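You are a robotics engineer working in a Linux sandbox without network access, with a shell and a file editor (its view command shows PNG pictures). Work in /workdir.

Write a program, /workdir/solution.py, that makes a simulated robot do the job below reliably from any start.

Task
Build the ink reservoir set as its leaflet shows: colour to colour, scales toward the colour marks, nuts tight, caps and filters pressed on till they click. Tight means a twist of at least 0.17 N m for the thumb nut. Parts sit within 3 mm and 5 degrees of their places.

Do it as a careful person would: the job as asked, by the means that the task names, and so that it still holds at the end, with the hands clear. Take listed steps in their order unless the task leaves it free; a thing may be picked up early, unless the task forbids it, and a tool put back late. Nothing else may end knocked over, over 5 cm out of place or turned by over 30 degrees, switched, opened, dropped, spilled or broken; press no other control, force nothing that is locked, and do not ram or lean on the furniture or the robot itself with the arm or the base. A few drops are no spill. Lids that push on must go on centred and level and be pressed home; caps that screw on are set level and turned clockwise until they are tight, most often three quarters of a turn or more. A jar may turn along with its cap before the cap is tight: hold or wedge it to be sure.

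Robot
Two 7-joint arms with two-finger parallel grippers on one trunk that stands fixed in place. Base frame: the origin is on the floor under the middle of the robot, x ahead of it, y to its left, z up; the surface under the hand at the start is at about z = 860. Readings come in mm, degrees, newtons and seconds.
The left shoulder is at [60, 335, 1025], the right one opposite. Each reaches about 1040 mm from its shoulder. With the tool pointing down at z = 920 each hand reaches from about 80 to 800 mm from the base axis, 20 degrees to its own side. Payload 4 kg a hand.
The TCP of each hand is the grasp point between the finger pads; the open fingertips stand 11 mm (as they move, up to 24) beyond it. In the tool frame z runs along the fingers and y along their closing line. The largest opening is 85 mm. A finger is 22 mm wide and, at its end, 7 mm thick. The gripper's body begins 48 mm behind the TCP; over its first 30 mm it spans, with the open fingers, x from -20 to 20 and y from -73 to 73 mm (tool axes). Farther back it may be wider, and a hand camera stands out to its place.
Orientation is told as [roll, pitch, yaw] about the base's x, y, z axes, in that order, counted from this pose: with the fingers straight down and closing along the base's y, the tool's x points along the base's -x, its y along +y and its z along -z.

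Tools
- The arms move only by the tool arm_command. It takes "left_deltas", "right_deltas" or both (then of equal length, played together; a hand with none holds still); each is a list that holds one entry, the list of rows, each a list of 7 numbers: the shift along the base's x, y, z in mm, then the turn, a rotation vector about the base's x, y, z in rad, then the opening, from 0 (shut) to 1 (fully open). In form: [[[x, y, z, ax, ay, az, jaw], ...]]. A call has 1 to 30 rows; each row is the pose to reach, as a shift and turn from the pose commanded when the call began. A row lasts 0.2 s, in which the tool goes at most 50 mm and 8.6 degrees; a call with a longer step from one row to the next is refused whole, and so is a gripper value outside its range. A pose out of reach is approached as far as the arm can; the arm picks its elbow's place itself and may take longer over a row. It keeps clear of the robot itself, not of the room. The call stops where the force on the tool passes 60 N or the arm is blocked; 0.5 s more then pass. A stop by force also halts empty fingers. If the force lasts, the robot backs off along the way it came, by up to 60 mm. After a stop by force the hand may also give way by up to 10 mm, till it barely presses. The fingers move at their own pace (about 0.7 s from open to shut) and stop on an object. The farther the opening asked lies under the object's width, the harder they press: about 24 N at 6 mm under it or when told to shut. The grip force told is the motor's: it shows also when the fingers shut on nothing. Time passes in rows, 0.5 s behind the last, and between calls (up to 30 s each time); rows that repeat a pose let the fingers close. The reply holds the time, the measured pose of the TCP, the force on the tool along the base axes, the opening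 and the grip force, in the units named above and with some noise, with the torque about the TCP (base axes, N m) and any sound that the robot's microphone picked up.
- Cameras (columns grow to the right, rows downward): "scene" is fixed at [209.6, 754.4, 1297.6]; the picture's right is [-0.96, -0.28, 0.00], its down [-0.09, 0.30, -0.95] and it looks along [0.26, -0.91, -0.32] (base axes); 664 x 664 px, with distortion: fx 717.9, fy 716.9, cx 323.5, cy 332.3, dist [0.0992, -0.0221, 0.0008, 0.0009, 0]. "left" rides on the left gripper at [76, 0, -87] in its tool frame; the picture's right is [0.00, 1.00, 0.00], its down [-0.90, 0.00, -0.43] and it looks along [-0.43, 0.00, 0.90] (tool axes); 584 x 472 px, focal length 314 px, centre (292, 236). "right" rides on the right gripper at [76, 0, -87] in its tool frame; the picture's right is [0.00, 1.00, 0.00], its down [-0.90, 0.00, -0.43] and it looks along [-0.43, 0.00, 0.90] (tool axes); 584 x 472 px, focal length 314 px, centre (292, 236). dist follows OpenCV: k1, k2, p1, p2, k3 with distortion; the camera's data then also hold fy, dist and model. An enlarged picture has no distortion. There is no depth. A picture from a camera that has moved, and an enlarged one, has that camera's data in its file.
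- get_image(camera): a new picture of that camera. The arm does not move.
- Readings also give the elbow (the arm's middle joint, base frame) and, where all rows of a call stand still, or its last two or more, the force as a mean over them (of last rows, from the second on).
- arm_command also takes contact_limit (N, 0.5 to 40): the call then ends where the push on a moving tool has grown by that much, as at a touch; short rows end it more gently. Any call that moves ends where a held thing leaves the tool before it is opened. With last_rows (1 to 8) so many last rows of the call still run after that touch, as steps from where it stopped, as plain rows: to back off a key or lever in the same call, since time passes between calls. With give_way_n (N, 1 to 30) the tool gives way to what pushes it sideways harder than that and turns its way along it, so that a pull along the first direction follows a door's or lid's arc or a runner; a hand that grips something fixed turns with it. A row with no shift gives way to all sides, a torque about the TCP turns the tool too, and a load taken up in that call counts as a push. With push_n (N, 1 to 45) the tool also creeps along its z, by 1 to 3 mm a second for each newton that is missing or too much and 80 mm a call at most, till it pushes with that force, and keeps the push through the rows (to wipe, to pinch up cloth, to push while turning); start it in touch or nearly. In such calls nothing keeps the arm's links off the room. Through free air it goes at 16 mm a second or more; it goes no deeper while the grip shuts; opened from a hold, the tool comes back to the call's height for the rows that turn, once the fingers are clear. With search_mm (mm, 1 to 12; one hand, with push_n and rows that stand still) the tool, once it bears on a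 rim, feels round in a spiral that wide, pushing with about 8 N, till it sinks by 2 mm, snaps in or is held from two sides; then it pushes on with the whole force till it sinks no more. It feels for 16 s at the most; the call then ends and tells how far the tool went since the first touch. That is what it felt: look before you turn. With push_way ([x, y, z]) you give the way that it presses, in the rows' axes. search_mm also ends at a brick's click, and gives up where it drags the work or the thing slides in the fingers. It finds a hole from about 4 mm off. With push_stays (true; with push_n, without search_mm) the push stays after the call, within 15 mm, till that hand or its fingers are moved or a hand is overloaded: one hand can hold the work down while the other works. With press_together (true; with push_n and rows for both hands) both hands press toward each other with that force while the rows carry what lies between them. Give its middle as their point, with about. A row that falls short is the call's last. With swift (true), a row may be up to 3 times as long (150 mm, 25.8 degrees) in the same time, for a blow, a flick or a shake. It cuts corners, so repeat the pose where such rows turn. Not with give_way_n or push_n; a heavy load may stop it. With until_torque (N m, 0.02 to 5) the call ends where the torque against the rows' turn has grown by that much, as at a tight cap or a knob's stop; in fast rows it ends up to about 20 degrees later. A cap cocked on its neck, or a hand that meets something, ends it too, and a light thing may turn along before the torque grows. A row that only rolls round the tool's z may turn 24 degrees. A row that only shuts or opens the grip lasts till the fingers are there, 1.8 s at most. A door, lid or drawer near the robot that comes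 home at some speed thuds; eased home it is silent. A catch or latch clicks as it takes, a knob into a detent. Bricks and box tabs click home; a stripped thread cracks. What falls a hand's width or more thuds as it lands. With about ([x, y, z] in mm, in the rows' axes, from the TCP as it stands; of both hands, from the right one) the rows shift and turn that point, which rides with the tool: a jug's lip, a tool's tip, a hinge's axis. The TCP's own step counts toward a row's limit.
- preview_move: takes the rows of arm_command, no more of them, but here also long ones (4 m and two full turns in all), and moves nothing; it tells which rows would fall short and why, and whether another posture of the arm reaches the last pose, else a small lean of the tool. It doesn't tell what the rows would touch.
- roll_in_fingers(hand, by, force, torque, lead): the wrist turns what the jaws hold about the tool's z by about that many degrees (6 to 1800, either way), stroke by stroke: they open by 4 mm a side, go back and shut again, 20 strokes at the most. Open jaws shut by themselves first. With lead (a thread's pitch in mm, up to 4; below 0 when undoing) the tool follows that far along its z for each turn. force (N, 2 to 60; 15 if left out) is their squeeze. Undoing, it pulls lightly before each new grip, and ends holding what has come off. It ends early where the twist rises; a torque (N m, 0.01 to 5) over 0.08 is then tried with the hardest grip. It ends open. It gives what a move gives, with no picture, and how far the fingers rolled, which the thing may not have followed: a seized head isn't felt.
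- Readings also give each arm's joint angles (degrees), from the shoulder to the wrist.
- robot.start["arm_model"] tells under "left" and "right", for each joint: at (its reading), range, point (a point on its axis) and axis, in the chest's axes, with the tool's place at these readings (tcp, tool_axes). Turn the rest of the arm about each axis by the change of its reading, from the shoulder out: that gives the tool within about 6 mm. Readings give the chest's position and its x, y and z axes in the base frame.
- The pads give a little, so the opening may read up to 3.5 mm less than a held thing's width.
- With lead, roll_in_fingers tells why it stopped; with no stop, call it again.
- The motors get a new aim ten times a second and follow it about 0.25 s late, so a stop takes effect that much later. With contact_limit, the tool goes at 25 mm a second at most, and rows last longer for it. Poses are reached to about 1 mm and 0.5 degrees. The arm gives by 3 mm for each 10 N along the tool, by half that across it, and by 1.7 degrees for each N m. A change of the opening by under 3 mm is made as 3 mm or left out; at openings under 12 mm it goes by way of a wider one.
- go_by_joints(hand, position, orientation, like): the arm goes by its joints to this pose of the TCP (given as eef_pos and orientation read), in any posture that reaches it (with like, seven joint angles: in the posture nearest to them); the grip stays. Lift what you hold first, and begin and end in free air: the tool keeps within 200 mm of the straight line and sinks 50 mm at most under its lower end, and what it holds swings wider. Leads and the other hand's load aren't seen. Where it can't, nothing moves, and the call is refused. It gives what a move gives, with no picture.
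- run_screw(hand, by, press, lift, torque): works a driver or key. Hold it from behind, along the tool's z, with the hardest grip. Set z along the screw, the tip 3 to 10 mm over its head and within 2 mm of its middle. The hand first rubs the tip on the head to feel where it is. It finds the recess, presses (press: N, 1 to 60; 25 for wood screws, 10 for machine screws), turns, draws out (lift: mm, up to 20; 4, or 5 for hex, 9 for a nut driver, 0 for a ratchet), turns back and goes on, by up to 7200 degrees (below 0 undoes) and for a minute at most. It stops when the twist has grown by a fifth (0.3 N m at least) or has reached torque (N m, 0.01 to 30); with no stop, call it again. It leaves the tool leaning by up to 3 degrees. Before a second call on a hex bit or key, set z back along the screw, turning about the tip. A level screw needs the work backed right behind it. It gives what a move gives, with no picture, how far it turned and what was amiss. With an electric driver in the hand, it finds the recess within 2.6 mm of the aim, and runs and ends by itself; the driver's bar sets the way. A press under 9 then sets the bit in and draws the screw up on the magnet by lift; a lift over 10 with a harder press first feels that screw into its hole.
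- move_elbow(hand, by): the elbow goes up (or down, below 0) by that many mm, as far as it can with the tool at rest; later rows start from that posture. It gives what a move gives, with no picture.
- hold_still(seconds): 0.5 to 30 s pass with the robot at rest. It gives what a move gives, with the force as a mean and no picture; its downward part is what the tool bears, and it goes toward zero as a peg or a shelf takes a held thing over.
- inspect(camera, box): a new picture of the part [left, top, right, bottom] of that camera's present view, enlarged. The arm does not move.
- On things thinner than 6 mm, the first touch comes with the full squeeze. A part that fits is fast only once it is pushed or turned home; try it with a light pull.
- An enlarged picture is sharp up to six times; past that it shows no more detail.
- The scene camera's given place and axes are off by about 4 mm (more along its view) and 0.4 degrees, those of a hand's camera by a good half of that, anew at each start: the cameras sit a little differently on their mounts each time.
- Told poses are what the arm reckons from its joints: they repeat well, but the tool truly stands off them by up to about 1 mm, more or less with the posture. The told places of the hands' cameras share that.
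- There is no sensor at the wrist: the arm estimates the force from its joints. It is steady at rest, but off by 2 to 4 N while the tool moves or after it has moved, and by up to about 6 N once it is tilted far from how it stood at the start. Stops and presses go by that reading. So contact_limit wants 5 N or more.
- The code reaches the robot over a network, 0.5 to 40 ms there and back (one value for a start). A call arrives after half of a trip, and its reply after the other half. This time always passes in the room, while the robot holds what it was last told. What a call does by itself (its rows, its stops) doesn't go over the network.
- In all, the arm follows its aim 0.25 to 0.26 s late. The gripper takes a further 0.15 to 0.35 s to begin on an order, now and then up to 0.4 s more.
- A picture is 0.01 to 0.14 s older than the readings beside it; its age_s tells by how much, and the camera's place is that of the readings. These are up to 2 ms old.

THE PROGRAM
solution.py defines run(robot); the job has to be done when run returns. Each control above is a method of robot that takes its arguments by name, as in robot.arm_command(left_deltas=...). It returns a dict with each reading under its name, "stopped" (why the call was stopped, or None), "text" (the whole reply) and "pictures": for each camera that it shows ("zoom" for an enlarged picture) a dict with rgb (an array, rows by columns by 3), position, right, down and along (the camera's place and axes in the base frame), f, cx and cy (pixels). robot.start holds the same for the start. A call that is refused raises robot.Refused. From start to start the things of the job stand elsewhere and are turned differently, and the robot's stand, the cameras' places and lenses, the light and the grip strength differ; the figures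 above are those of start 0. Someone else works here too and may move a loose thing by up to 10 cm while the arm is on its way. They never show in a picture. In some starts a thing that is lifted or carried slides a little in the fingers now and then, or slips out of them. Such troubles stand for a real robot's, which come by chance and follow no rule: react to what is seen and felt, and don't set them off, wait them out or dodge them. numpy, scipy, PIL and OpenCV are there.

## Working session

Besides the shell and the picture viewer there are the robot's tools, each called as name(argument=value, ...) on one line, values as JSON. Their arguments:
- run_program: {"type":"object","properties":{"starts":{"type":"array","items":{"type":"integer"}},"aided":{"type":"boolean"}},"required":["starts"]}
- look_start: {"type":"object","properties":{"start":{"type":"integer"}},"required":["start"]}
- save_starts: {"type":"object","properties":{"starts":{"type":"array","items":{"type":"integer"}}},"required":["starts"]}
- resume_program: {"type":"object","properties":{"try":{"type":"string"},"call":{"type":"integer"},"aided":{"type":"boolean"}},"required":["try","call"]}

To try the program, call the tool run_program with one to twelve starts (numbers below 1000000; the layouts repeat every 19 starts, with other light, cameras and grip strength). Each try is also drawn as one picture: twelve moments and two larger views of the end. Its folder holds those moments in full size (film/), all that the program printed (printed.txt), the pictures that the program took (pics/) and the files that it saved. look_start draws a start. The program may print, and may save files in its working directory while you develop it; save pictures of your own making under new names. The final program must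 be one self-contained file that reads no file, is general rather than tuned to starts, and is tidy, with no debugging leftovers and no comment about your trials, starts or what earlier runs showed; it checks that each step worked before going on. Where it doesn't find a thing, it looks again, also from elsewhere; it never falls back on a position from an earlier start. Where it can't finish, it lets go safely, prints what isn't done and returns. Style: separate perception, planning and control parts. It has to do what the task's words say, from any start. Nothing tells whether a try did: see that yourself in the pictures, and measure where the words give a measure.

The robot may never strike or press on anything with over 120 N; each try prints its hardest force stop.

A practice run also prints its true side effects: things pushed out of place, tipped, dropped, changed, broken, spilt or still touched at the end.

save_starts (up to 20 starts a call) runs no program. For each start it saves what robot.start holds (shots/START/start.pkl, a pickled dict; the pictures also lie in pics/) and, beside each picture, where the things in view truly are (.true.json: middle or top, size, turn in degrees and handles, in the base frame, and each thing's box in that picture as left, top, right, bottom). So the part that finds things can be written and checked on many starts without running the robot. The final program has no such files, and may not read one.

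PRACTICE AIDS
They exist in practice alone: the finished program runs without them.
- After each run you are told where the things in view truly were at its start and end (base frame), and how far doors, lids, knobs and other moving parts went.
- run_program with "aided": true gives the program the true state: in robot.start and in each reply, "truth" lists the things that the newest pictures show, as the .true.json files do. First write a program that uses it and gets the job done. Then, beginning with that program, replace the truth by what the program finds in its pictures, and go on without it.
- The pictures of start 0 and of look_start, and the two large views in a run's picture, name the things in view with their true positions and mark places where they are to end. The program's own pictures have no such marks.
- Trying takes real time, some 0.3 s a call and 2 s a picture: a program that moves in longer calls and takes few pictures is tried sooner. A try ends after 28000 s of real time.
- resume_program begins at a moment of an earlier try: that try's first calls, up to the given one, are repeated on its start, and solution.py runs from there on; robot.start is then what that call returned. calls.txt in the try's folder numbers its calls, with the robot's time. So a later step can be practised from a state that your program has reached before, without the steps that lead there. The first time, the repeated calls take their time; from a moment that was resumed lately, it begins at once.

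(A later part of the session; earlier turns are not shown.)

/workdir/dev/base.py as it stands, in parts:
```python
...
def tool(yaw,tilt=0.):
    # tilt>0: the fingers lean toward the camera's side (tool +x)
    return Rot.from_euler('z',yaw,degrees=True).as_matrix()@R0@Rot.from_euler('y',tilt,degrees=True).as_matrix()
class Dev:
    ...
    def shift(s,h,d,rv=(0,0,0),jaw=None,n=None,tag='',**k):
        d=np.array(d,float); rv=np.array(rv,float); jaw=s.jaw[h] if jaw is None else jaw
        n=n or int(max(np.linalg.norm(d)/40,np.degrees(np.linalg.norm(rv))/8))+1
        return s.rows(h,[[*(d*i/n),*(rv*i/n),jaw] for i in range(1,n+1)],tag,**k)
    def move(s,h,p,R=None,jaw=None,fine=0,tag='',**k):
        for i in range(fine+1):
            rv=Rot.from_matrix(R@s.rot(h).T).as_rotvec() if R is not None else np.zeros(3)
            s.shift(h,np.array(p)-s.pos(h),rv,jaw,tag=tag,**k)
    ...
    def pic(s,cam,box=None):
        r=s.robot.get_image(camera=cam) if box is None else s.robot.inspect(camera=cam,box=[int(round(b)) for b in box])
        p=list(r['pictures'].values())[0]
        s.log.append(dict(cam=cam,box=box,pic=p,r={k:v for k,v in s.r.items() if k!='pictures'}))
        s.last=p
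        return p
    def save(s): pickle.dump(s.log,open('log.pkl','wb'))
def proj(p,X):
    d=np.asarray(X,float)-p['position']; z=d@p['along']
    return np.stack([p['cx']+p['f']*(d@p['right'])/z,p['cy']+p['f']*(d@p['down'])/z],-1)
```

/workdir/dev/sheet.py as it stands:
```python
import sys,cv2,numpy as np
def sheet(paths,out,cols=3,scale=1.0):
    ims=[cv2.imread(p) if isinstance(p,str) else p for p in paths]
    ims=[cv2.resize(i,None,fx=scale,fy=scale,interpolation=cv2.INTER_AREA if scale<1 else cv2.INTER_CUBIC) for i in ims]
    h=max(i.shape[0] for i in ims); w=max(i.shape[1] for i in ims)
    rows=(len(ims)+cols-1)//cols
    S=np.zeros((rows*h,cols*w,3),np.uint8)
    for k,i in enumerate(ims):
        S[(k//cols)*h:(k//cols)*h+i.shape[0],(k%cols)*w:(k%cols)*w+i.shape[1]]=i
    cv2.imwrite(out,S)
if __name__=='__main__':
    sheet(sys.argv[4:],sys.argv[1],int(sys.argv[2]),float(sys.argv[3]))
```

run_program(starts=[0], aided=true)

```text
start 0: the program ran to its end; ended at 60 s after 84 calls; force stops 0; side effects: none; picture: runs/005_start0/film.png
truly, at the start (base frame, mm): port seal middle [402.0, 18.0, 865.0], turned -92.0 degrees; black reservoir middle [633.0, 133.0, 910.0], turned 165.0 degrees; port seal middle [411.0, -75.0, 868.0], turned -106.0 degrees; blue reservoir middle [459.0, 139.0, 910.0], turned 26.0 degrees; port seal middle [532.0, -47.0, 871.0], turned -104.0 degrees; pink reservoir middle [616.0, 215.0, 910.0], turned -88.0 degrees; port seal middle [505.0, -266.0, 871.0], turned -104.0 degrees; yellow reservoir middle [536.0, 199.0, 910.0], turned 31.0 degrees; strap bar middle [461.0, -50.0, 878.0], turned -90.0 degrees; thumb nut middle [690.0, -313.0, 867.0], turned -104.0 degrees; thumb nut middle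 [688.0, -263.0, 867.0], turned -62.0 degrees; black filler cap middle [637.0, -291.0, 873.0], turned 162.0 degrees; blue filler cap middle [508.0, -181.0, 873.0], turned -35.0 degrees; pink filler cap middle [572.0, -299.0, 873.0], turned 170.0 degrees; yellow filler cap middle [442.0, -320.0, 873.0], turned -103.0 degrees; black vent filter middle [411.0, -182.0, 870.0], turned -23.0 degrees
truly, at the end (base frame, mm): port seal middle [402.0, 18.0, 865.0], turned -92.0 degrees; black reservoir middle [633.0, 133.0, 910.0], turned 165.0 degrees; port seal middle [411.0, -75.0, 868.0], turned -106.0 degrees; blue reservoir middle [459.0, 139.0, 910.0], turned 26.0 degrees; port seal middle [532.0, -47.0, 871.0], turned -104.0 degrees; pink reservoir middle [616.0, 215.0, 910.0], turned -88.0 degrees; port seal middle [505.0, -266.0, 871.0], turned -104.0 degrees; yellow reservoir middle [536.0, 199.0, 910.0], turned 31.0 degrees; strap bar middle [461.0, -50.0, 878.0], turned -90.0 degrees; thumb nut middle [688.0, -263.0, 867.0], turned -62.0 degrees; black filler cap middle [637.0, -291.0, 873.0], turned 162.0 degrees; blue filler cap middle [508.0, -181.0, 873.0], turned -35.0 degrees; yellow filler cap middle [442.0, -320.0, 873.0], turned -103.0 degrees; black vent filter middle [411.0, -182.0, 870.0], turned -23.0 degrees; blue vent filter middle [686.0, -157.0, 870.0], turned -63.0 degrees; pink vent filter middle [520.0, -105.0, 876.0], turned -138.0 degrees
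 []
push right t 45.3 [482.2, -128.7, 904.1] [-0.9, 0.3, 79.9] F [0.0, -1.6, 0.9] T [0.19, 0.0, -0.12] w 0.0 18.0 q [-11.1, 79.0, -109.1, 93.8, 78.1, 108.4, 173.5] None []
rest right t 46.4 [482.2, -128.6, 904.6] [-1.0, 0.3, 79.9] F [0.1, -1.6, 1.0] T [0.19, 0.01, -0.12] w 0.0 17.8 q [-11.1, 79.0, -109.1, 93.8, 78.1, 108.4, 173.5] None []
up right t 47.2 [482.9, -128.4, 924.7] [-1.0, 0.3, 79.8] F [-0.6, -0.3, -0.2] T [0.02, -0.11, -0.11] w 0.0 18.2 q [-11.6, 75.1, -107.7, 91.9, 74.9, 106.9, 175.1] None []
grip right t 48.5 [482.6, -128.4, 924.6] [-1.0, 0.3, 79.8] F [-1.0, -0.3, -0.2] T [0.02, -0.16, -0.09] w 20.8 0.1 q [-11.5, 75.1, -107.7, 91.9, 74.8, 106.9, 175.0] None []
touch right t 52.1 [482.5, -128.3, 906.3] [-0.9, 0.3, 79.8] F [1.7, 1.4, 1.0] T [-0.1, 0.29, -0.15] w 20.8 0.1 q [-12.2, 75.5, -105.0, 93.5, 75.1, 103.9, 175.0] stopped in row 15 (right hand): the force on the tool changed by as much as was asked; the commanded pose now lies on the row's line, as far along as the tool got ["stopped in row 15 (right hand): the force on the tool changed by as much as was asked; the commanded pose now lies on the row's line, as far along as the tool got"]
 right t 52.8 [482.5, -128.3, 906.3] [-1.0, 0.3, 79.9] F [1.7, 1.4, 2.8] T [-0.08, 0.3, -0.15] w 20.8 0.3 q [-12.2, 75.5, -105.0, 93.5, 75.1, 103.9, 175.0] None []
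up right t 53.5 [482.5, -128.8, 925.6] [-1.0, 0.3, 79.8] F [1.2, -0.1, 0.7] T [0.07, 0.13, -0.21] w 20.8 0.0 q [-11.6, 75.1, -107.8, 91.9, 74.8, 107.0, 175.1] None []
grip right t 54.7 [482.5, -128.6, 925.6] [-1.0, 0.3, 79.8] F [1.4, 0.0, 0.2] T [0.03, 0.17, -0.2] w 56.1 0.0 q [-11.6, 75.1, -107.8, 91.9, 74.8, 107.0, 175.1] None []
touch right t 58.9 [482.5, -128.6, 902.2] [-0.9, 0.3, 79.8] F [-1.5, -0.8, 1.3] T [-0.07, -0.1, 0.03] w 56.1 0.0 q [-12.4, 75.8, -104.7, 93.8, 75.4, 103.6, 174.9] stopped in row 18 (right hand): the force on the tool changed by as much as was asked; the commanded pose now lies on the row's line, as far along as the tool got ["stopped in row 18 (right hand): the force on the tool changed by as much as was asked; the commanded pose now lies on the row's line, as far along as the tool got"]
 right t 59.6 [482.6, -128.5, 902.2] [-0.9, 0.2, 79.9] F [-1.2, -0.5, 2.8] T [-0.04, -0.05, 0.01] w 56.1 0.0 q [-12.4, 75.8, -104.7, 93.9, 75.4, 103.5, 174.9] None []
up right t 60.4 [482.4, -128.6, 921.0] [-0.7, 0.2, 79.8] F [0.6, 0.8, -1.3] T [-0.04, 0.15, -0.11] w 56.1 0.1 q [-11.9, 75.2, -107.2, 92.2, 74.7, 106.2, 175.2] None []
```

```bash
cd /workdir; cat runs/005_start0/printed.txt; python3 -c "
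import sys; sys.path.insert(0,'dev')
from sheet import sheet
import cv2,glob,pickle,numpy as np
L=pickle.load(open('runs/005_start0/log.pkl','rb'))
print(len(L),[e['box'] is None for e in L])
sheet([e['pic']['rgb'][:,:,::-1] for e in L],'/tmp/c.png',5,.66)
"
```

```text
 left t 3.4 [349.5, 400.3, 1150.1] [-0.3, -0.1, 0.0] F [-1.3, 0.5, -3.7] T [0.03, -0.22, 0.29] w 85.2 0.2 q [-95.4, 15.3, -100.8, 88.1, 14.8, 94.5, 175.4] None []
 right t 4.5 [449.8, -150.1, 1099.7] [-0.1, 0.1, 0.0] F [0.5, 0.3, -0.8] T [-0.03, -0.01, -0.19] w 85.2 0.1 q [-9.6, 23.8, -53.9, 76.4, 19.0, 89.2, 137.8] None []
 right t 6.8 [563.4, -50.1, 1028.4] [0.0, -0.1, 0.0] F [1.4, 0.5, -0.8] T [0.02, 0.14, -0.02] w 85.2 0.1 q [11.0, 44.9, -45.9, 53.4, 30.5, 91.5, 133.8] None []
 right t 8.8 [589.2, -49.4, 1031.4] [0.1, 9.8, -0.1] F [0.7, 0.2, -0.5] T [-0.03, 0.27, -0.24] w 85.2 0.0 q [17.9, 57.1, -43.4, 24.5, 30.4, 111.9, 143.0] None []
 right t 11.2 [580.7, -86.8, 1028.3] [0.2, 0.1, 49.9] F [0.3, 0.5, 0.2] T [-0.02, 0.08, -0.28] w 85.2 0.1 q [0.5, 56.5, -80.7, 53.0, 57.4, 103.0, 175.4] None []
 right t 12.7 [583.3, -85.2, 1027.9] [-0.6, 1.3, 55.3] F [-0.8, -0.1, -0.6] T [0.05, -0.18, -0.25] w 85.2 0.1 q [3.4, 67.2, -106.0, 51.2, 81.5, 117.5, 175.6] None ['right hand out of reach, approached as far as the arm can: row 2 (row 2: joint 6, 7 at its end (1 is at the shoulder); short by 8.0 mm and 9.0 degrees)']
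 right t 13.7 [582.0, -85.3, 1027.2] [-0.7, 1.3, 55.3] F [-0.8, 0.3, -0.8] T [0.03, -0.1, -0.23] w 85.2 0.0 q [3.3, 67.3, -106.0, 51.7, 81.3, 117.4, 175.3] None ['right hand out of reach, approached as far as the arm can: row 1 (row 1: joint 6, 7 at its end (1 is at the shoulder); short by 8.0 mm and 7.0 degrees)']
 right t 14.6 [582.2, -85.2, 1026.7] [-0.5, 0.6, 55.8] F [-0.1, 0.5, -1.3] T [-0.02, 0.0, -0.16] w 85.2 0.0 q [2.7, 67.4, -106.4, 52.6, 81.1, 116.8, 175.3] None ['right hand out of reach, approached as far as the arm can: row 1 (row 1: joint 6, 7 at its end (1 is at the shoulder); short by 9.0 mm and 8.0 degrees)']
 right t 15.6 [581.5, -84.8, 1026.6] [-0.6, 0.6, 56.3] F [1.7, -0.5, -1.1] T [0.09, 0.19, -0.18] w 85.2 0.0 q [2.7, 67.4, -106.4, 52.8, 81.1, 116.8, 175.6] None ['right hand out of reach, approached as far as the arm can: row 1 (row 1: joint 6, 7 at its end (1 is at the shoulder); short by 6.0 mm and 8.0 degrees)']
 right t 16.6 [578.8, -86.8, 1026.3] [-0.5, 0.6, 56.8] F [0.7, -0.8, -0.4] T [0.23, 0.02, -0.1] w 85.2 0.1 q [2.4, 68.0, -108.0, 53.8, 82.0, 117.5, 175.3] None ['right hand out of reach, approached as far as the arm can: row 1 (row 1: joint 6, 7 at its end (1 is at the shoulder); short by 15.0 mm and 7.0 degrees)']
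[0.3, 0, 0] right t 17.4 [578.8, -86.7, 1026.4] [-0.5, 0.6, 56.8] F [0.6, -0.7, -0.4] T [0.22, 0.02, -0.1] w 85.2 0.1 q [2.4, 68.0, -107.9, 53.7, 81.9, 117.5, 175.3] None []
[0.3, 0, 0] right t 18.1 [578.8, -86.7, 1026.5] [-0.5, 0.6, 56.8] F [0.7, -0.8, -0.5] T [0.24, 0.02, -0.11] w 85.2 0.1 q [2.4, 68.0, -107.9, 53.7, 81.9, 117.5, 175.3] None []
[0.3, 0, 0] right t 18.8 [578.8, -86.7, 1026.4] [-0.5, 0.6, 56.8] F [0.7, -0.7, -0.4] T [0.23, 0.01, -0.11] w 85.2 0.1 q [2.4, 68.0, -107.9, 53.7, 81.9, 117.5, 175.3] None []
[0.3, 0, 0] right t 19.7 [579.3, -86.6, 1026.1] [-0.5, 0.6, 56.8] F [-0.4, -0.5, -0.6] T [0.13, -0.12, -0.07] w 85.2 0.1 q [2.5, 68.0, -107.9, 53.6, 82.0, 117.5, 175.4] None []
[-0.3, 0, 0] right t 20.5 [579.5, -86.6, 1026.5] [-0.6, 0.6, 56.8] F [-0.4, -0.5, -0.6] T [0.13, -0.13, -0.07] w 85.2 0.2 q [2.5, 68.0, -107.9, 53.6, 82.0, 117.5, 175.4] None []
[-0.3, 0, 0] right t 21.2 [579.5, -86.6, 1026.4] [-0.5, 0.6, 56.8] F [-0.4, -0.5, -0.6] T [0.14, -0.12, -0.07] w 85.2 0.1 q [2.5, 68.0, -107.9, 53.6, 82.0, 117.5, 175.4] None []
[-0.3, 0, 0] right t 21.9 [579.5, -86.6, 1026.4] [-0.5, 0.6, 56.8] F [-0.4, -0.5, -0.7] T [0.13, -0.12, -0.08] w 85.2 0.1 q [2.5, 68.0, -107.9, 53.6, 82.0, 117.5, 175.4] None []
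[-0.3, 0, 0] right t 22.7 [579.5, -86.6, 1026.4] [-0.5, 0.6, 56.8] F [-0.4, -0.5, -0.6] T [0.13, -0.12, -0.08] w 85.2 0.1 q [2.5, 68.0, -107.9, 53.6, 82.0, 117.5, 175.4] None []
[0, 0.3, 0] right t 23.4 [579.5, -86.6, 1026.4] [-0.5, 0.6, 56.8] F [-0.4, -0.5, -0.7] T [0.12, -0.12, -0.06] w 85.2 0.1 q [2.5, 68.0, -107.9, 53.6, 82.0, 117.5, 175.4] None []
[0, 0.3, 0] right t 24.1 [579.1, -85.7, 1026.1] [-0.5, 0.6, 56.8] F [-0.3, -0.4, -0.3] T [0.06, -0.11, -0.06] w 85.2 0.0 q [2.6, 68.0, -107.8, 53.6, 81.9, 117.5, 175.4] None []
[0, 0.3, 0] right t 24.9 [579.1, -85.7, 1026.2] [-0.5, 0.6, 56.8] F [-0.3, -0.4, -0.4] T [0.07, -0.11, -0.06] w 85.2 0.0 q [2.6, 67.9, -107.8, 53.6, 81.9, 117.5, 175.4] None []
[0, 0.3, 0] right t 25.6 [579.1, -85.7, 1026.2] [-0.5, 0.6, 56.8] F [-0.3, -0.4, -0.4] T [0.06, -0.11, -0.06] w 85.2 0.1 q [2.6, 68.0, -107.8, 53.6, 81.9, 117.5, 175.4] None []
[0, -0.3, 0] right t 26.4 [579.1, -85.7, 1026.2] [-0.5, 0.6, 56.8] F [-0.3, -0.4, -0.4] T [0.07, -0.11, -0.06] w 85.2 0.0 q [2.6, 68.0, -107.8, 53.6, 81.9, 117.5, 175.4] None []
[0, -0.3, 0] right t 27.1 [579.1, -85.7, 1026.2] [-0.5, 0.6, 56.8] F [-0.3, -0.4, -0.4] T [0.07, -0.11, -0.06] w 85.2 0.0 q [2.6, 68.0, -107.8, 53.6, 81.9, 117.5, 175.4] None []
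[0, -0.3, 0] right t 27.9 [579.1, -85.7, 1026.2] [-0.5, 0.6, 56.8] F [-0.2, -0.4, -0.4] T [0.06, -0.1, -0.06] w 85.2 0.1 q [2.6, 68.0, -107.8, 53.6, 81.9, 117.5, 175.4] None []
[0, 0, 0] right t 28.6 [579.1, -85.7, 1026.2] [-0.5, 0.6, 56.8] F [-0.3, -0.4, -0.4] T [0.06, -0.1, -0.06] w 85.2 0.0 q [2.6, 68.0, -107.8, 53.6, 81.9, 117.5, 175.4] None []
[0, 0, 0] right t 29.3 [579.1, -85.7, 1026.2] [-0.5, 0.6, 56.8] F [-0.3, -0.4, -0.5] T [0.06, -0.11, -0.06] w 85.2 0.1 q [2.6, 68.0, -107.8, 53.6, 81.9, 117.5, 175.4] None []
[0, 0, -10] right t 30.1 [578.5, -86.9, 1015.8] [-0.6, 0.7, 56.8] F [-0.1, 0.3, 0.1] T [-0.05, -0.05, -0.1] w 85.2 0.2 q [1.5, 68.2, -106.1, 55.5, 80.4, 115.7, 174.6] None []
[0, 0, -10] right t 30.8 [578.4, -86.5, 1006.6] [-0.6, 0.6, 56.8] F [0.3, -0.2, 1.4] T [-0.02, -0.06, -0.2] w 85.2 0.0 q [0.8, 68.2, -104.0, 56.9, 78.7, 113.7, 174.2] None []
[0, 0, 10] right t 31.5 [578.7, -86.2, 1016.1] [-0.5, 0.6, 56.8] F [0.3, -0.1, -0.9] T [0.08, -0.17, -0.08] w 85.2 0.1 q [1.1, 66.5, -102.2, 55.3, 76.9, 113.4, 175.3] None []
[0, 0, 10] right t 32.3 [578.8, -86.7, 1025.6] [-0.5, 0.6, 56.8] F [-0.7, 0.7, -0.1] T [-0.03, -0.17, -0.15] w 85.2 0.1 q [2.3, 68.0, -107.9, 53.8, 81.8, 117.4, 175.3] None []
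 right t 33.9 [514.5, -114.4, 1006.3] [-0.9, 0.3, 72.4] F [-0.5, -0.9, -1.1] T [0.1, -0.26, -0.25] w 0.0 18.0 q [-5.5, 71.0, -114.1, 75.5, 76.8, 117.5, 175.3] None ['right hand out of reach, approached as far as the arm can: row 3 (row 3: joint 6, 7 at its end (1 is at the shoulder); short by 33.0 mm and 8.0 degrees)']
 right t 34.9 [481.6, -128.4, 987.0] [-1.0, 0.3, 79.9] F [1.3, 0.2, -0.1] T [-0.05, 0.1, -0.14] w 0.0 18.1 q [-8.3, 73.7, -116.8, 85.8, 74.9, 117.3, 175.1] None ['right hand out of reach, approached as far as the arm can: row 2 (row 2: joint 6, 7 at its end (1 is at the shoulder); short by 37.0 mm and 8.0 degrees)']
touch right t 39.4 [481.7, -128.1, 967.3] [-1.0, 0.3, 79.9] F [-0.6, 1.0, -0.2] T [-0.11, -0.19, -0.19] w 0.0 17.8 q [-9.3, 74.5, -114.4, 87.9, 74.9, 114.4, 174.9] None []
rest right t 40.5 [481.7, -127.9, 967.4] [-1.0, 0.3, 79.9] F [-0.7, 1.0, -0.1] T [-0.1, -0.18, -0.18] w 0.0 18.2 q [-9.3, 74.5, -114.4, 87.9, 74.9, 114.4, 174.9] None []
 right t 41.3 [481.7, -128.3, 966.3] [-1.0, 0.3, 79.9] F [-1.3, 0.9, -0.6] T [-0.08, -0.23, -0.15] w 0.0 17.8 q [-9.3, 74.5, -114.3, 88.0, 75.0, 114.3, 174.9] None []
 right t 42.0 [481.7, -128.1, 965.2] [-1.0, 0.3, 79.9] F [-1.0, 0.2, 0.3] T [-0.03, -0.24, -0.15] w 0.0 18.1 q [-9.4, 74.6, -114.3, 88.1, 75.0, 114.3, 174.8] None []
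 right t 42.8 [481.8, -128.3, 964.0] [-0.9, 0.3, 79.9] F [-0.6, 0.5, -0.1] T [-0.11, -0.16, -0.14] w 0.0 18.7 q [-9.7, 74.2, -113.4, 88.2, 74.6, 113.4, 175.1] None []
push right t 45.3 [482.2, -128.7, 904.1] [-0.9, 0.3, 79.9] F [0.0, -1.6, 0.9] T [0.19, 0.0, -0.12] w 0.0 18.0 q [-11.1, 79.0, -109.1, 93.8, 78.1, 108.4, 173.5] None []
rest right t 46.4 [482.2, -128.6, 904.6] [-1.0, 0.3, 79.9] F [0.1, -1.6, 1.0] T [0.19, 0.01, -0.12] w 0.0 17.8 q [-11.1, 79.0, -109.1, 93.8, 78.1, 108.4, 173.5] None []
up right t 47.2 [482.9, -128.4, 924.7] [-1.0, 0.3, 79.8] F [-0.6, -0.3, -0.2] T [0.02, -0.11, -0.11] w 0.0 18.2 q [-11.6, 75.1, -107.7, 91.9, 74.9, 106.9, 175.1] None []
grip right t 48.5 [482.6, -128.4, 924.6] [-1.0, 0.3, 79.8] F [-1.0, -0.3, -0.2] T [0.02, -0.16, -0.09] w 20.8 0.1 q [-11.5, 75.1, -107.7, 91.9, 74.8, 106.9, 175.0] None []
touch right t 52.1 [482.5, -128.3, 906.3] [-0.9, 0.3, 79.8] F [1.7, 1.4, 1.0] T [-0.1, 0.29, -0.15] w 20.8 0.1 q [-12.2, 75.5, -105.0, 93.5, 75.1, 103.9, 175.0] stopped in row 15 (right hand): the force on the tool changed by as much as was asked; the commanded pose now lies on the row's line, as far along as the tool got ["stopped in row 15 (right hand): the force on the tool changed by as much as was asked; the commanded pose now lies on the row's line, as far along as the tool got"]
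 right t 52.8 [482.5, -128.3, 906.3] [-1.0, 0.3, 79.9] F [1.7, 1.4, 2.8] T [-0.08, 0.3, -0.15] w 20.8 0.3 q [-12.2, 75.5, -105.0, 93.5, 75.1, 103.9, 175.0] None []
up right t 53.5 [482.5, -128.8, 925.6] [-1.0, 0.3, 79.8] F [1.2, -0.1, 0.7] T [0.07, 0.13, -0.21] w 20.8 0.0 q [-11.6, 75.1, -107.8, 91.9, 74.8, 107.0, 175.1] None []
grip right t 54.7 [482.5, -128.6, 925.6] [-1.0, 0.3, 79.8] F [1.4, 0.0, 0.2] T [0.03, 0.17, -0.2] w 56.1 0.0 q [-11.6, 75.1, -107.8, 91.9, 74.8, 107.0, 175.1] None []
touch right t 58.9 [482.5, -128.6, 902.2] [-0.9, 0.3, 79.8] F [-1.5, -0.8, 1.3] T [-0.07, -0.1, 0.03] w 56.1 0.0 q [-12.4, 75.8, -104.7, 93.8, 75.4, 103.6, 174.9] stopped in row 18 (right hand): the force on the tool changed by as much as was asked; the commanded pose now lies on the row's line, as far along as the tool got ["stopped in row 18 (right hand): the force on the tool changed by as much as was asked; the commanded pose now lies on the row's line, as far along as the tool got"]
 right t 59.6 [482.6, -128.5, 902.2] [-0.9, 0.2, 79.9] F [-1.2, -0.5, 2.8] T [-0.04, -0.05, 0.01] w 56.1 0.0 q [-12.4, 75.8, -104.7, 93.9, 75.4, 103.5, 174.9] None []
up right t 60.4 [482.4, -128.6, 921.0] [-0.7, 0.2, 79.8] F [0.6, 0.8, -1.3] T [-0.04, 0.15, -0.11] w 56.1 0.1 q [-11.9, 75.2, -107.2, 92.2, 74.7, 106.2, 175.2] None []
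35 [True, False, False, False, False, True, False, False, False, False, True, False, False, False, False, True, False, False, False, False, True, False, False, False, False, True, False, False, False, False, True, False, False, False, False]
```

View /tmp/c.png

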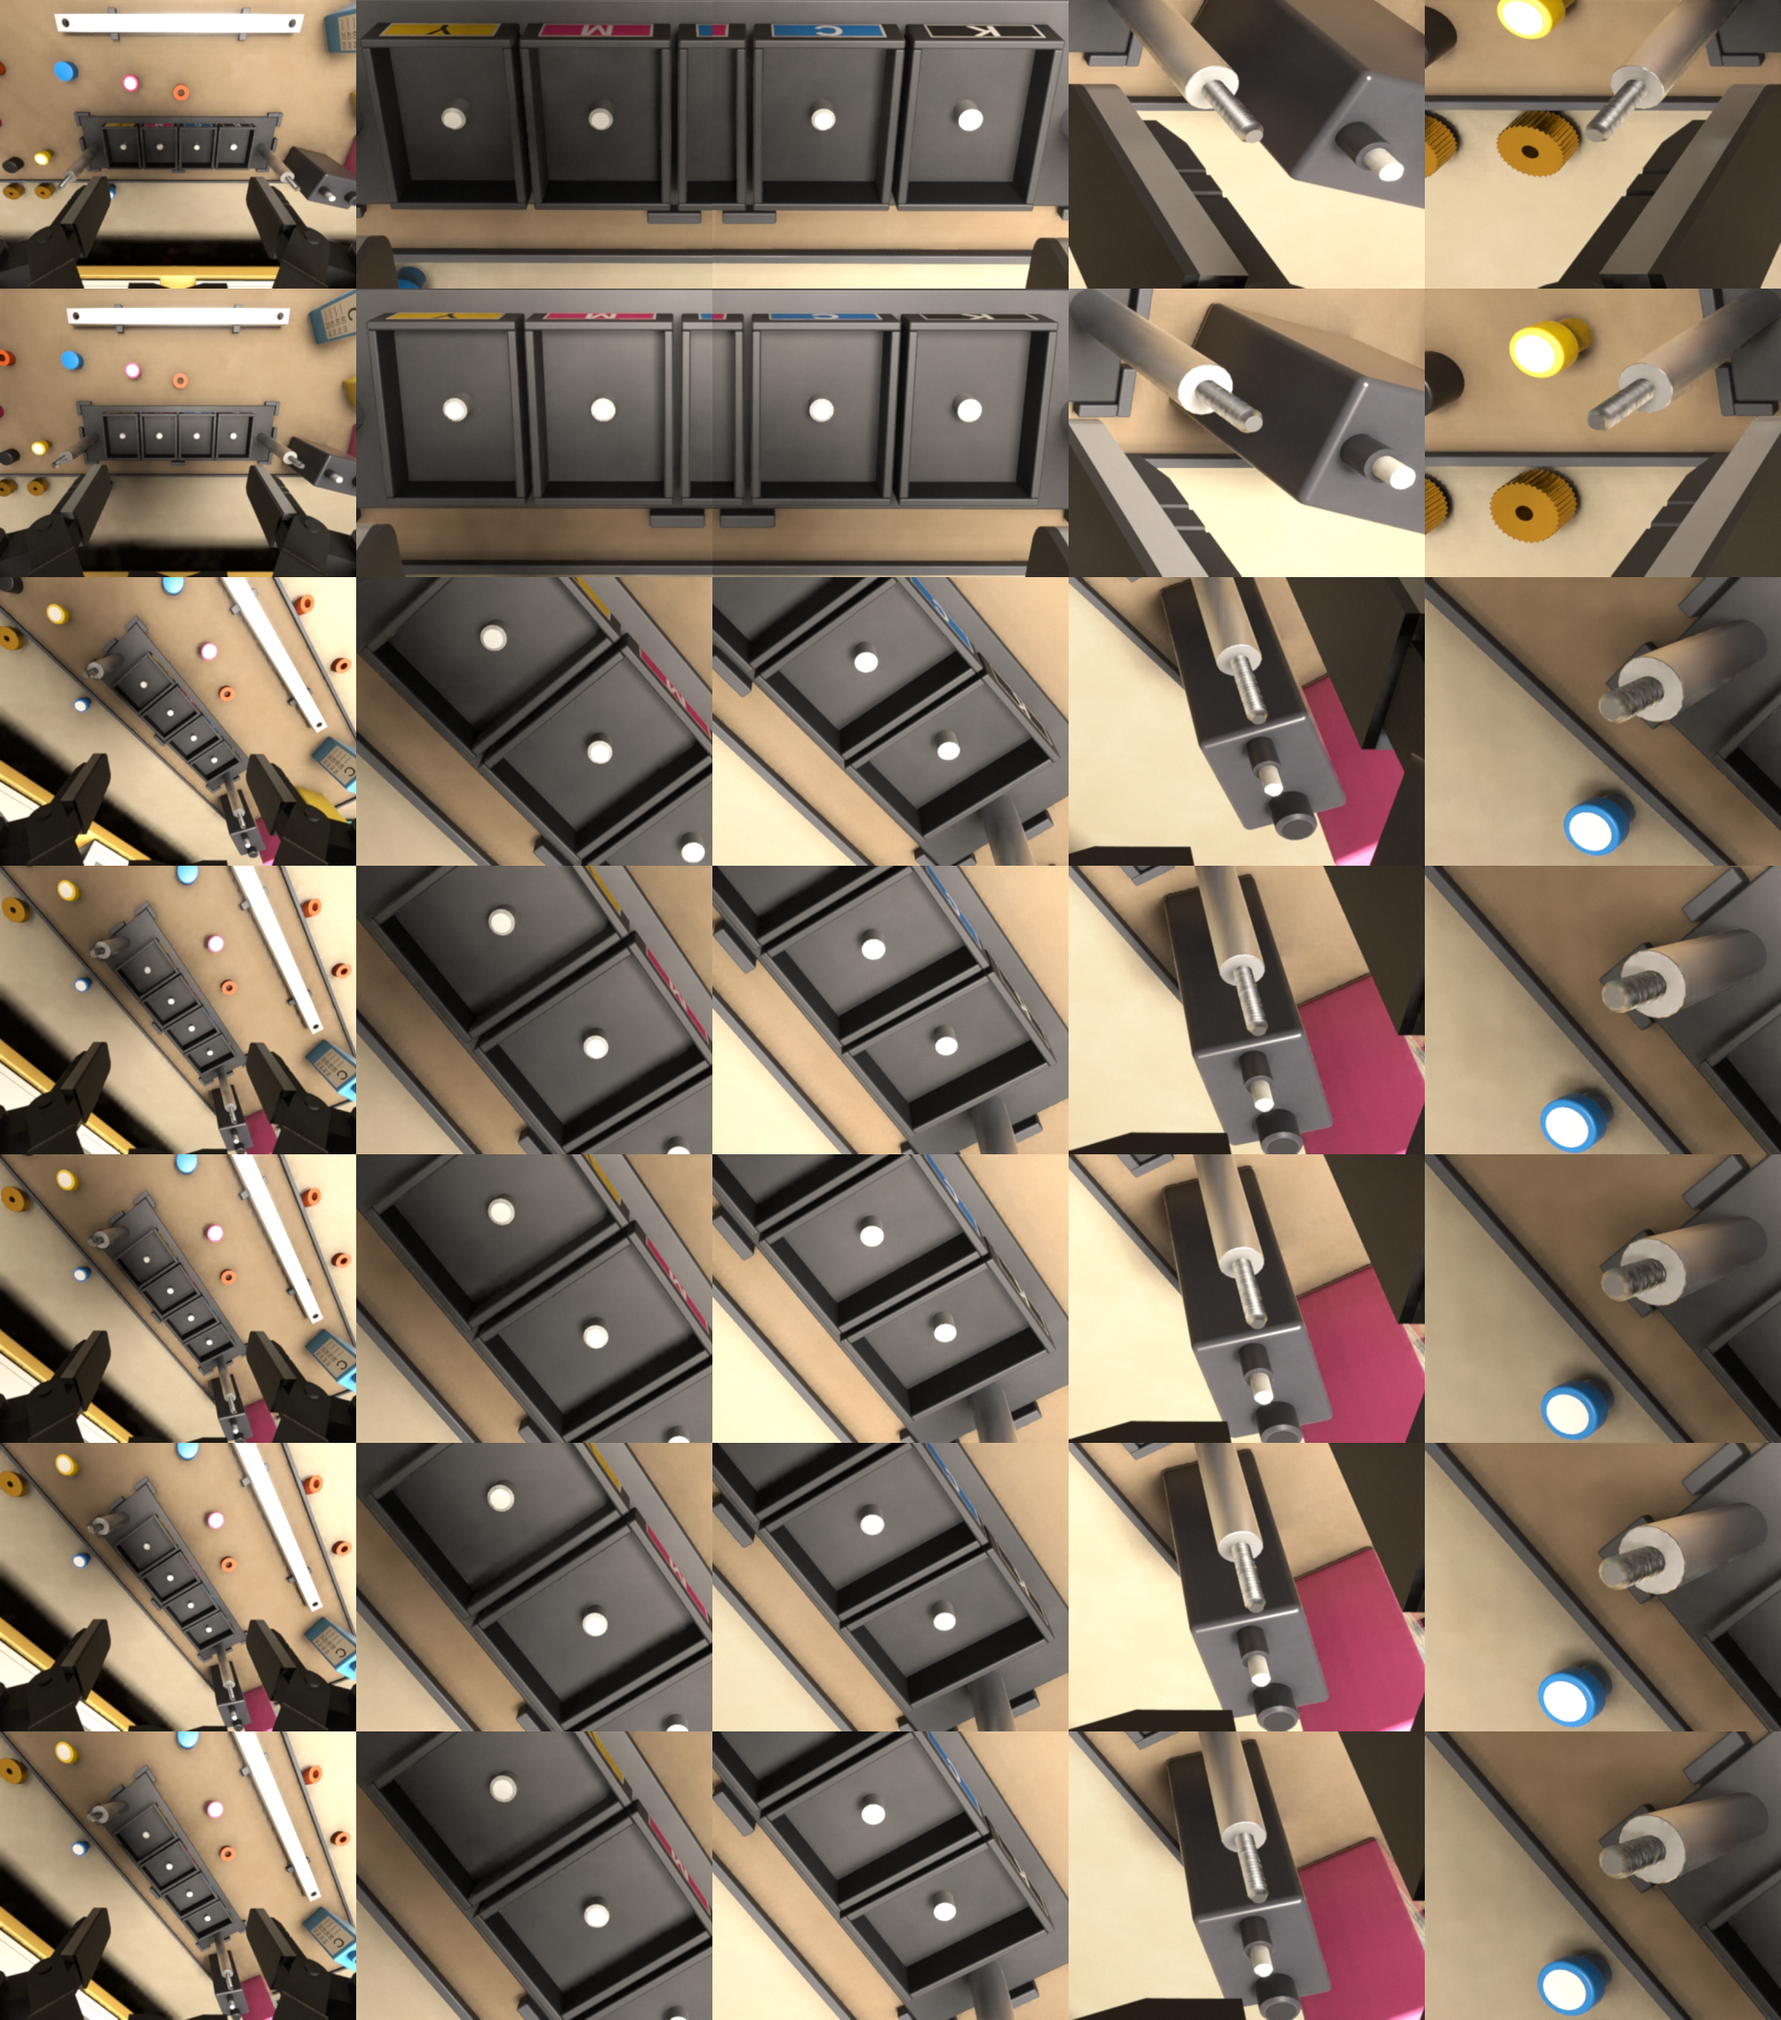

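```bash
cd /workdir; cat > dev/e2.py <<'E'
import time
def look(D,h,X,yaw,tilt,dist,half=None):
    R=tool(yaw,tilt); cam=np.array([76,0,-87.]); al=np.array([-0.43,0,0.903])
    d=al+np.array([0.903,0,0.43])*(-0.05)
    P=np.array(X)-R@(cam+d*dist)
    D.move(h,P,R)
    return D.pic(h)
def run(robot):
    D=Dev(robot)
    D.move('left',[350,400,1150],tool(0))
    D.move('right',[450,-150,1100],tool(0))
    t=time.time()
    r=robot.preview_move(right_deltas=[[[100,0,0,0,0,0,1],[100,0,-200,0,0,-3,1],[300,200,-200,0,0,-3,1],[100,0,-200,0,0,-4.5,1],[100,0,-200,0,0,-6,1]]]); print({k:v for k,v in r.items() if k!='truth'},time.time()-t)
    r=robot.preview_move(right_deltas=[[[100,0,0,0,0,0,1],[100,0,-200,0,0,-3,1]]]); print({k:v for k,v in r.items() if k!='truth'},time.time()-t)
    C=[611,-50,885]
    for yaw,tilt,dist in [(0,0,260),(-45,-5,260),(-90,-10,260),(-135,-15,260),(-180,-25,260),(-180,-45,280),(-230,-15,260),(-270,-5,260)]:
        p=look(D,'right',C,yaw,tilt,dist)
        for X in ([611,-98,885],[611,-2,885],[611,66,965],[611,-166,965],[616,215,940]):
            u=proj(p,X)
            if 20<u[0]<564 and 20<u[1]<452:
                u=np.clip(u,[73,59],[584-73,472-59])
                D.pic('right',[u[0]-73,u[1]-59,u[0]+73,u[1]+59])
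    print(time.time()-t)
    D.move('right',[500,-200,1050],tool(-180))
    for d in ([.5,0,0],[.5,0,0],[.5,0,0],[-.5,0,0],[-.5,0,0],[-.5,0,0],[0,.5,0],[0,.5,0],[0,.5,0],[0,-.5,0],[0,-.5,0],[0,0,-10],[0,0,-10],[0,0,-10],[0,0,10],[0,0,10]):
        D.shift('right',d,tag=str(d))
    for k in range(2):
        D.shift('right',[0,0,-10],n=10); D.shift('right',[0,0,-10],contact_limit=6);D.shift('right',[0,0,20])
    print(time.time()-t)
    D.save()
E
cat dev/base.py dev/e2.py > solution.py
```

```text
(no output)
```

run_program(starts=[0], aided=true)

```text
start 0: the program ran to its end; ended at 41 s after 75 calls; force stops 0; side effects: none; picture: runs/006_start0/film.png
truly, at the start (base frame, mm): port seal middle [402.0, 18.0, 865.0], turned -92.0 degrees; black reservoir middle [633.0, 133.0, 910.0], turned 165.0 degrees; port seal middle [411.0, -75.0, 868.0], turned -106.0 degrees; blue reservoir middle [459.0, 139.0, 910.0], turned 26.0 degrees; port seal middle [532.0, -47.0, 871.0], turned -104.0 degrees; pink reservoir middle [616.0, 215.0, 910.0], turned -88.0 degrees; port seal middle [505.0, -266.0, 871.0], turned -104.0 degrees; yellow reservoir middle [536.0, 199.0, 910.0], turned 31.0 degrees; strap bar middle [461.0, -50.0, 878.0], turned -90.0 degrees; thumb nut middle [690.0, -313.0, 867.0], turned -104.0 degrees; thumb nut middle [688.0, -263.0, 867.0], turned -62.0 degrees; black filler cap middle [637.0, -291.0, 873.0], turned 162.0 degrees; blue filler cap middle [508.0, -181.0, 873.0], turned -35.0 degrees; pink filler cap middle [572.0, -299.0, 873.0], turned 170.0 degrees; yellow filler cap middle [442.0, -320.0, 873.0], turned -103.0 degrees; black vent filter middle [411.0, -182.0, 870.0], turned -23.0 degrees
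truly, at the end (base frame, mm): port seal middle [402.0, 18.0, 865.0], turned -92.0 degrees; black reservoir middle [633.0, 133.0, 910.0], turned 165.0 degrees; port seal middle [411.0, -75.0, 868.0], turned -106.0 degrees; blue reservoir middle [459.0, 139.0, 910.0], turned 26.0 degrees; port seal middle [532.0, -47.0, 871.0], turned -104.0 degrees; pink reservoir middle [616.0, 215.0, 910.0], turned -88.0 degrees; port seal middle [505.0, -266.0, 871.0], turned -104.0 degrees; yellow reservoir middle [536.0, 199.0, 910.0], turned 31.0 degrees; strap bar middle [461.0, -50.0, 878.0], turned -90.0 degrees; thumb nut middle [690.0, -313.0, 867.0], turned -104.0 degrees; thumb nut middle [688.0, -263.0, 867.0], turned -62.0 degrees; black filler cap middle [637.0, -291.0, 873.0], turned 162.0 degrees; blue filler cap middle [508.0, -181.0, 873.0], turned -35.0 degrees; pink filler cap middle [572.0, -299.0, 873.0], turned 170.0 degrees; yellow filler cap middle [442.0, -320.0, 873.0], turned -103.0 degrees; black vent filter middle [411.0, -182.0, 870.0], turned -23.0 degrees
[1.2, -0.7, -0.6] T [0.13, 0.11, -0.13] w 85.2 0.1 q [7.1, 21.4, -13.7, 79.9, 4.9, 78.9, -20.8] None []
[0, 0.5, 0] right t 27.5 [500.2, -197.9, 1049.8] [-0.3, 0.3, 180.0] F [0.5, -1.5, -1.1] T [0.22, -0.1, -0.15] w 85.2 0.1 q [7.2, 21.6, -13.8, 79.7, 4.9, 79.0, -21.0] None []
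[0, -0.5, 0] right t 28.4 [499.9, -198.7, 1049.7] [-0.3, 0.3, 179.9] F [0.3, -1.4, -0.4] T [0.28, -0.03, -0.16] w 85.2 0.0 q [7.1, 21.4, -13.7, 79.9, 4.9, 78.9, -20.9] None []
[0, -0.5, 0] right t 29.1 [500.0, -199.7, 1049.5] [-0.3, 0.3, 179.9] F [1.1, -0.3, -0.5] T [0.14, 0.08, -0.15] w 85.2 0.1 q [7.0, 21.5, -13.7, 79.8, 4.9, 78.9, -20.8] None []
[0, 0, -10] right t 29.9 [500.4, -199.2, 1039.2] [-0.3, 0.3, 180.0] F [-0.5, -0.8, -0.6] T [0.04, -0.06, -0.08] w 85.2 0.0 q [7.1, 21.8, -13.7, 81.3, 5.0, 77.2, -20.9] None []
[0, 0, -10] right t 30.6 [499.9, -199.1, 1029.7] [-0.3, 0.3, 180.0] F [0.1, -0.5, 0.0] T [0.05, -0.01, 0.02] w 85.2 0.0 q [7.1, 22.1, -13.6, 82.6, 5.1, 75.6, -21.0] None []
[0, 0, -10] right t 31.4 [499.8, -199.2, 1019.4] [-0.3, 0.2, 180.0] F [0.6, 0.3, -0.8] T [0.02, -0.06, -0.06] w 85.2 0.0 q [7.1, 22.5, -13.5, 84.0, 5.2, 73.8, -21.1] None []
[0, 0, 10] right t 32.1 [499.8, -199.2, 1029.9] [-0.3, 0.3, 180.0] F [1.0, 1.6, -0.9] T [-0.32, 0.07, -0.21] w 85.2 0.0 q [7.1, 22.0, -13.6, 82.8, 5.0, 75.5, -21.0] None []
[0, 0, 10] right t 32.8 [499.9, -199.1, 1039.9] [-0.3, 0.3, 180.0] F [-1.1, 0.7, -1.2] T [-0.22, -0.15, -0.08] w 85.2 0.0 q [7.1, 21.7, -13.5, 81.4, 4.9, 77.1, -20.9] None []
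 right t 35.4 [500.3, -198.9, 1029.4] [-0.3, 0.3, 180.0] F [0.4, 0.7, -0.1] T [-0.18, 0.08, -0.02] w 85.2 0.0 q [7.2, 22.1, -13.5, 82.6, 5.0, 75.5, -21.0] None []
 right t 36.3 [499.5, -199.0, 1019.0] [-0.3, 0.2, 180.0] F [0.4, 1.3, -0.2] T [-0.13, 0.04, -0.1] w 85.2 0.2 q [7.2, 22.4, -13.4, 84.1, 5.1, 73.7, -21.1] None []
 right t 37.0 [499.8, -199.3, 1039.5] [-0.3, 0.4, 180.0] F [-0.5, -1.5, -0.8] T [0.22, -0.07, -0.24] w 85.2 0.1 q [7.2, 21.6, -13.4, 81.5, 4.9, 77.1, -20.8] None []
 right t 39.6 [500.1, -198.9, 1029.5] [-0.3, 0.3, 180.0] F [-0.6, -0.9, -0.6] T [0.03, -0.01, -0.32] w 85.2 0.0 q [7.3, 22.1, -13.3, 82.7, 5.0, 75.5, -20.9] None []
 right t 40.5 [500.1, -198.9, 1019.4] [-0.3, 0.2, 180.0] F [0.3, 0.5, -1.2] T [0.0, 0.25, -0.18] w 85.2 0.1 q [7.3, 22.5, -13.3, 84.0, 5.1, 73.8, -21.0] None []
 right t 41.3 [500.1, -199.2, 1039.7] [-0.3, 0.3, 180.0] F [-1.5, 0.1, -1.0] T [-0.02, -0.16, -0.12] w 85.2 0.1 q [7.3, 21.7, -13.3, 81.3, 4.8, 77.1, -20.8] None []
31.372310638427734
```

```bash
cd /workdir; cut -c1-900 runs/006_start0/printed.txt | sed 's/ T \[[^]]*\]//; s/ None \[\]//'
```

```text
 left t 3.4 [349.9, 399.7, 1150.5] [-0.3, -0.1, 0.0] F [-0.9, 0.5, -3.8] w 85.2 0.2 q [-95.3, 15.2, -100.8, 88.0, 14.8, 94.5, 175.4]
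 right t 4.3 [449.4, -149.3, 1100.1] [-0.1, 0.1, 0.0] F [0.5, 1.4, -0.8] w 85.2 0.1 q [-9.3, 23.9, -53.8, 76.2, 19.1, 89.4, 137.7]
{'stopped': None, 'text': 'right hand would fall short: row 3, 4 (row 3: joint 4 at its end (1 is at the shoulder); short by 78.0 mm and 0.0 degrees; another posture of the arm reaches the last pose)', 'right hand would fall short': 'row 3, 4 (row 3: joint 4 at its end (1 is at the shoulder); short by 78.0 mm and 0.0 degrees; another posture of the arm reaches the last pose)', 'pictures': {}} 0.5526649951934814
{'stopped': None, 'text': 'every row is in reach', 'every row is in reach': '', 'pictures': {}} 0.6278653144836426
 right t 6.7 [563.8, -51.8, 1028.6] [0.0, -0.1, 0.0] F [1.4, 0.4, -0.8] w 85.2 0.0 q [10.8, 44.9, -45.9, 53.5, 30.5, 91.5, 133.9]
 right t 8.8 [568.8, -7.3, 1021.6] [0.0, -5.2, -45.2] F [-0.3, 1.1, -0.4] w 85.2 0.1 q [22.7, 45.8, -33.3, 48.1, 28.3, 91.3, 88.2]
 right t 11.6 [605.7, 18.1, 1016.9] [-0.2, -9.2, -84.1] F [0.4, -0.7, 1.0] w 85.2 0.1 q [35.7, 65.1, -21.0, 3.5, 29.2, 116.3, 62.5] None ['right hand out of reach, approached as far as the arm can: row 6 (row 6: joint 4, 6 at its end (1 is at the shoulder); short by 7.0 mm and 6.0 degrees)']
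 right t 12.6 [605.6, 18.3, 1017.1] [-0.2, -9.2, -84.1] F [0.5, -0.6, 0.8] w 85.2 0.2 q [35.7, 65.0, -21.0, 3.5, 29.2, 116.3, 62.5] None ['right hand out of reach, approached as far as the arm can: row 1 (row 1: joint 4, 6 at its end (1 is at the shoulder); short by 9.0 mm and 7.0 degrees)']
 right t 13.6 [605.6, 18.3, 1017.0] [-0.2, -9.2, -84.1] F [0.5, -0.5, 0.9] w 85.2 0.0 q [35.7, 65.1, -21.0, 3.5, 29.2, 116.3, 62.5] None ['right hand out of reach, approached as far as the arm can: row 1 (row 1: joint 4, 6 at its end (1 is at the shoulder); short by 10.0 mm and 7.0 degrees)']
 right t 14.6 [605.6, 18.3, 1017.1] [-0.2, -9.2, -84.1] F [0.5, -0.5, 0.9] w 85.2 0.1 q [35.7, 65.1, -21.0, 3.5, 29.2, 116.3, 62.5] None ['right hand out of reach, approached as far as the arm can: row 1 (row 1: joint 4, 6 at its end (1 is at the shoulder); short by 14.0 mm and 8.0 degrees)']
 right t 16.5 [607.3, 10.4, 1015.1] [-0.1, -9.1, -91.9] F [0.5, -0.4, -0.4] w 85.2 0.1 q [35.1, 66.1, -20.8, 1.2, 28.8, 118.1, 56.1] None ['right hand out of reach, approached as far as the arm can: row 2 (row 2: joint 4, 6 at its end (1 is at the shoulder); short by 7.0 mm and 8.0 degrees)']
 right t 17.6 [608.5, 7.9, 1014.9] [0.4, -9.0, -95.6] F [0.1, -0.4, 0.0] w 85.2 0.0 q [34.6, 65.6, -20.9, 2.6, 28.5, 117.4, 52.2] None ['right hand out of reach, approached as far as the arm can: row 1 (row 1: joint 4, 6 at its end (1 is at the shoulder); short by 3.0 mm and 4.0 degrees)']
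21.807191371917725
 right t 20.9 [499.5, -199.4, 1049.6] [-0.4, 0.4, 179.8] F [0.7, -0.2, -1.2] w 85.2 0.0 q [7.0, 21.3, -13.8, 80.1, 4.8, 78.7, -20.9]
[0.5, 0, 0] right t 21.6 [501.1, -199.9, 1049.6] [-0.3, 0.3, 179.9] F [0.6, -0.2, -0.8] w 85.2 0.0 q [7.0, 21.6, -13.7, 79.7, 4.9, 79.0, -20.7]
[0.5, 0, 0] right t 22.3 [501.0, -199.8, 1049.6] [-0.3, 0.3, 180.0] F [0.5, -0.2, -0.9] w 85.2 0.0 q [7.0, 21.5, -13.7, 79.7, 4.9, 79.0, -20.7]
[0.5, 0, 0] right t 23.1 [501.8, -199.6, 1049.7] [-0.3, 0.3, 180.0] F [0.5, -0.4, -0.4] w 85.2 0.0 q [7.0, 21.7, -13.7, 79.5, 4.9, 79.1, -20.7]
[-0.5, 0, 0] right t 23.8 [501.0, -199.7, 1049.5] [-0.3, 0.3, 180.0] F [1.5, 0.0, -0.3] w 85.2 0.0 q [7.0, 21.5, -13.7, 79.7, 4.9, 79.0, -20.7]
[-0.5, 0, 0] right t 24.6 [501.0, -199.7, 1049.5] [-0.3, 0.3, 180.0] F [1.4, 0.0, -0.3] w 85.2 0.0 q [7.0, 21.5, -13.7, 79.7, 4.9, 79.0, -20.7]
[-0.5, 0, 0] right t 25.3 [499.9, -200.4, 1049.6] [-0.3, 0.3, 180.0] F [1.5, 0.1, -0.1] w 85.2 0.0 q [6.9, 21.4, -13.7, 79.9, 4.9, 78.9, -20.7]
[0, 0.5, 0] right t 26.0 [499.7, -199.1, 1049.9] [-0.3, 0.3, 180.0] F [1.2, -0.6, -0.6] w 85.2 0.0 q [7.1, 21.4, -13.7, 79.9, 4.9, 78.9, -20.8]
[0, 0.5, 0] right t 26.8 [499.8, -199.3, 1049.8] [-0.3, 0.3, 180.0] F [1.2, -0.7, -0.6] w 85.2 0.1 q [7.1, 21.4, -13.7, 79.9, 4.9, 78.9, -20.8]
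[0, 0.5, 0] right t 27.5 [500.2, -197.9, 1049.8] [-0.3, 0.3, 180.0] F [0.5, -1.5, -1.1] w 85.2 0.1 q [7.2, 21.6, -13.8, 79.7, 4.9, 79.0, -21.0]
[0, -0.5, 0] right t 28.4 [499.9, -198.7, 1049.7] [-0.3, 0.3, 179.9] F [0.3, -1.4, -0.4] w 85.2 0.0 q [7.1, 21.4, -13.7, 79.9, 4.9, 78.9, -20.9]
[0, -0.5, 0] right t 29.1 [500.0, -199.7, 1049.5] [-0.3, 0.3, 179.9] F [1.1, -0.3, -0.5] w 85.2 0.1 q [7.0, 21.5, -13.7, 79.8, 4.9, 78.9, -20.8]
[0, 0, -10] right t 29.9 [500.4, -199.2, 1039.2] [-0.3, 0.3, 180.0] F [-0.5, -0.8, -0.6] w 85.2 0.0 q [7.1, 21.8, -13.7, 81.3, 5.0, 77.2, -20.9]
[0, 0, -10] right t 30.6 [499.9, -199.1, 1029.7] [-0.3, 0.3, 180.0] F [0.1, -0.5, 0.0] w 85.2 0.0 q [7.1, 22.1, -13.6, 82.6, 5.1, 75.6, -21.0]
[0, 0, -10] right t 31.4 [499.8, -199.2, 1019.4] [-0.3, 0.2, 180.0] F [0.6, 0.3, -0.8] w 85.2 0.0 q [7.1, 22.5, -13.5, 84.0, 5.2, 73.8, -21.1]
[0, 0, 10] right t 32.1 [499.8, -199.2, 1029.9] [-0.3, 0.3, 180.0] F [1.0, 1.6, -0.9] w 85.2 0.0 q [7.1, 22.0, -13.6, 82.8, 5.0, 75.5, -21.0]
[0, 0, 10] right t 32.8 [499.9, -199.1, 1039.9] [-0.3, 0.3, 180.0] F [-1.1, 0.7, -1.2] w 85.2 0.0 q [7.1, 21.7, -13.5, 81.4, 4.9, 77.1, -20.9]
 right t 35.4 [500.3, -198.9, 1029.4] [-0.3, 0.3, 180.0] F [0.4, 0.7, -0.1] w 85.2 0.0 q [7.2, 22.1, -13.5, 82.6, 5.0, 75.5, -21.0]
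 right t 36.3 [499.5, -199.0, 1019.0] [-0.3, 0.2, 180.0] F [0.4, 1.3, -0.2] w 85.2 0.2 q [7.2, 22.4, -13.4, 84.1, 5.1, 73.7, -21.1]
 right t 37.0 [499.8, -199.3, 1039.5] [-0.3, 0.4, 180.0] F [-0.5, -1.5, -0.8] w 85.2 0.1 q [7.2, 21.6, -13.4, 81.5, 4.9, 77.1, -20.8]
 right t 39.6 [500.1, -198.9, 1029.5] [-0.3, 0.3, 180.0] F [-0.6, -0.9, -0.6] w 85.2 0.0 q [7.3, 22.1, -13.3, 82.7, 5.0, 75.5, -20.9]
 right t 40.5 [500.1, -198.9, 1019.4] [-0.3, 0.2, 180.0] F [0.3, 0.5, -1.2] w 85.2 0.1 q [7.3, 22.5, -13.3, 84.0, 5.1, 73.8, -21.0]
 right t 41.3 [500.1, -199.2, 1039.7] [-0.3, 0.3, 180.0] F [-1.5, 0.1, -1.0] w 85.2 0.1 q [7.3, 21.7, -13.3, 81.3, 4.8, 77.1, -20.8]
31.372310638427734
```

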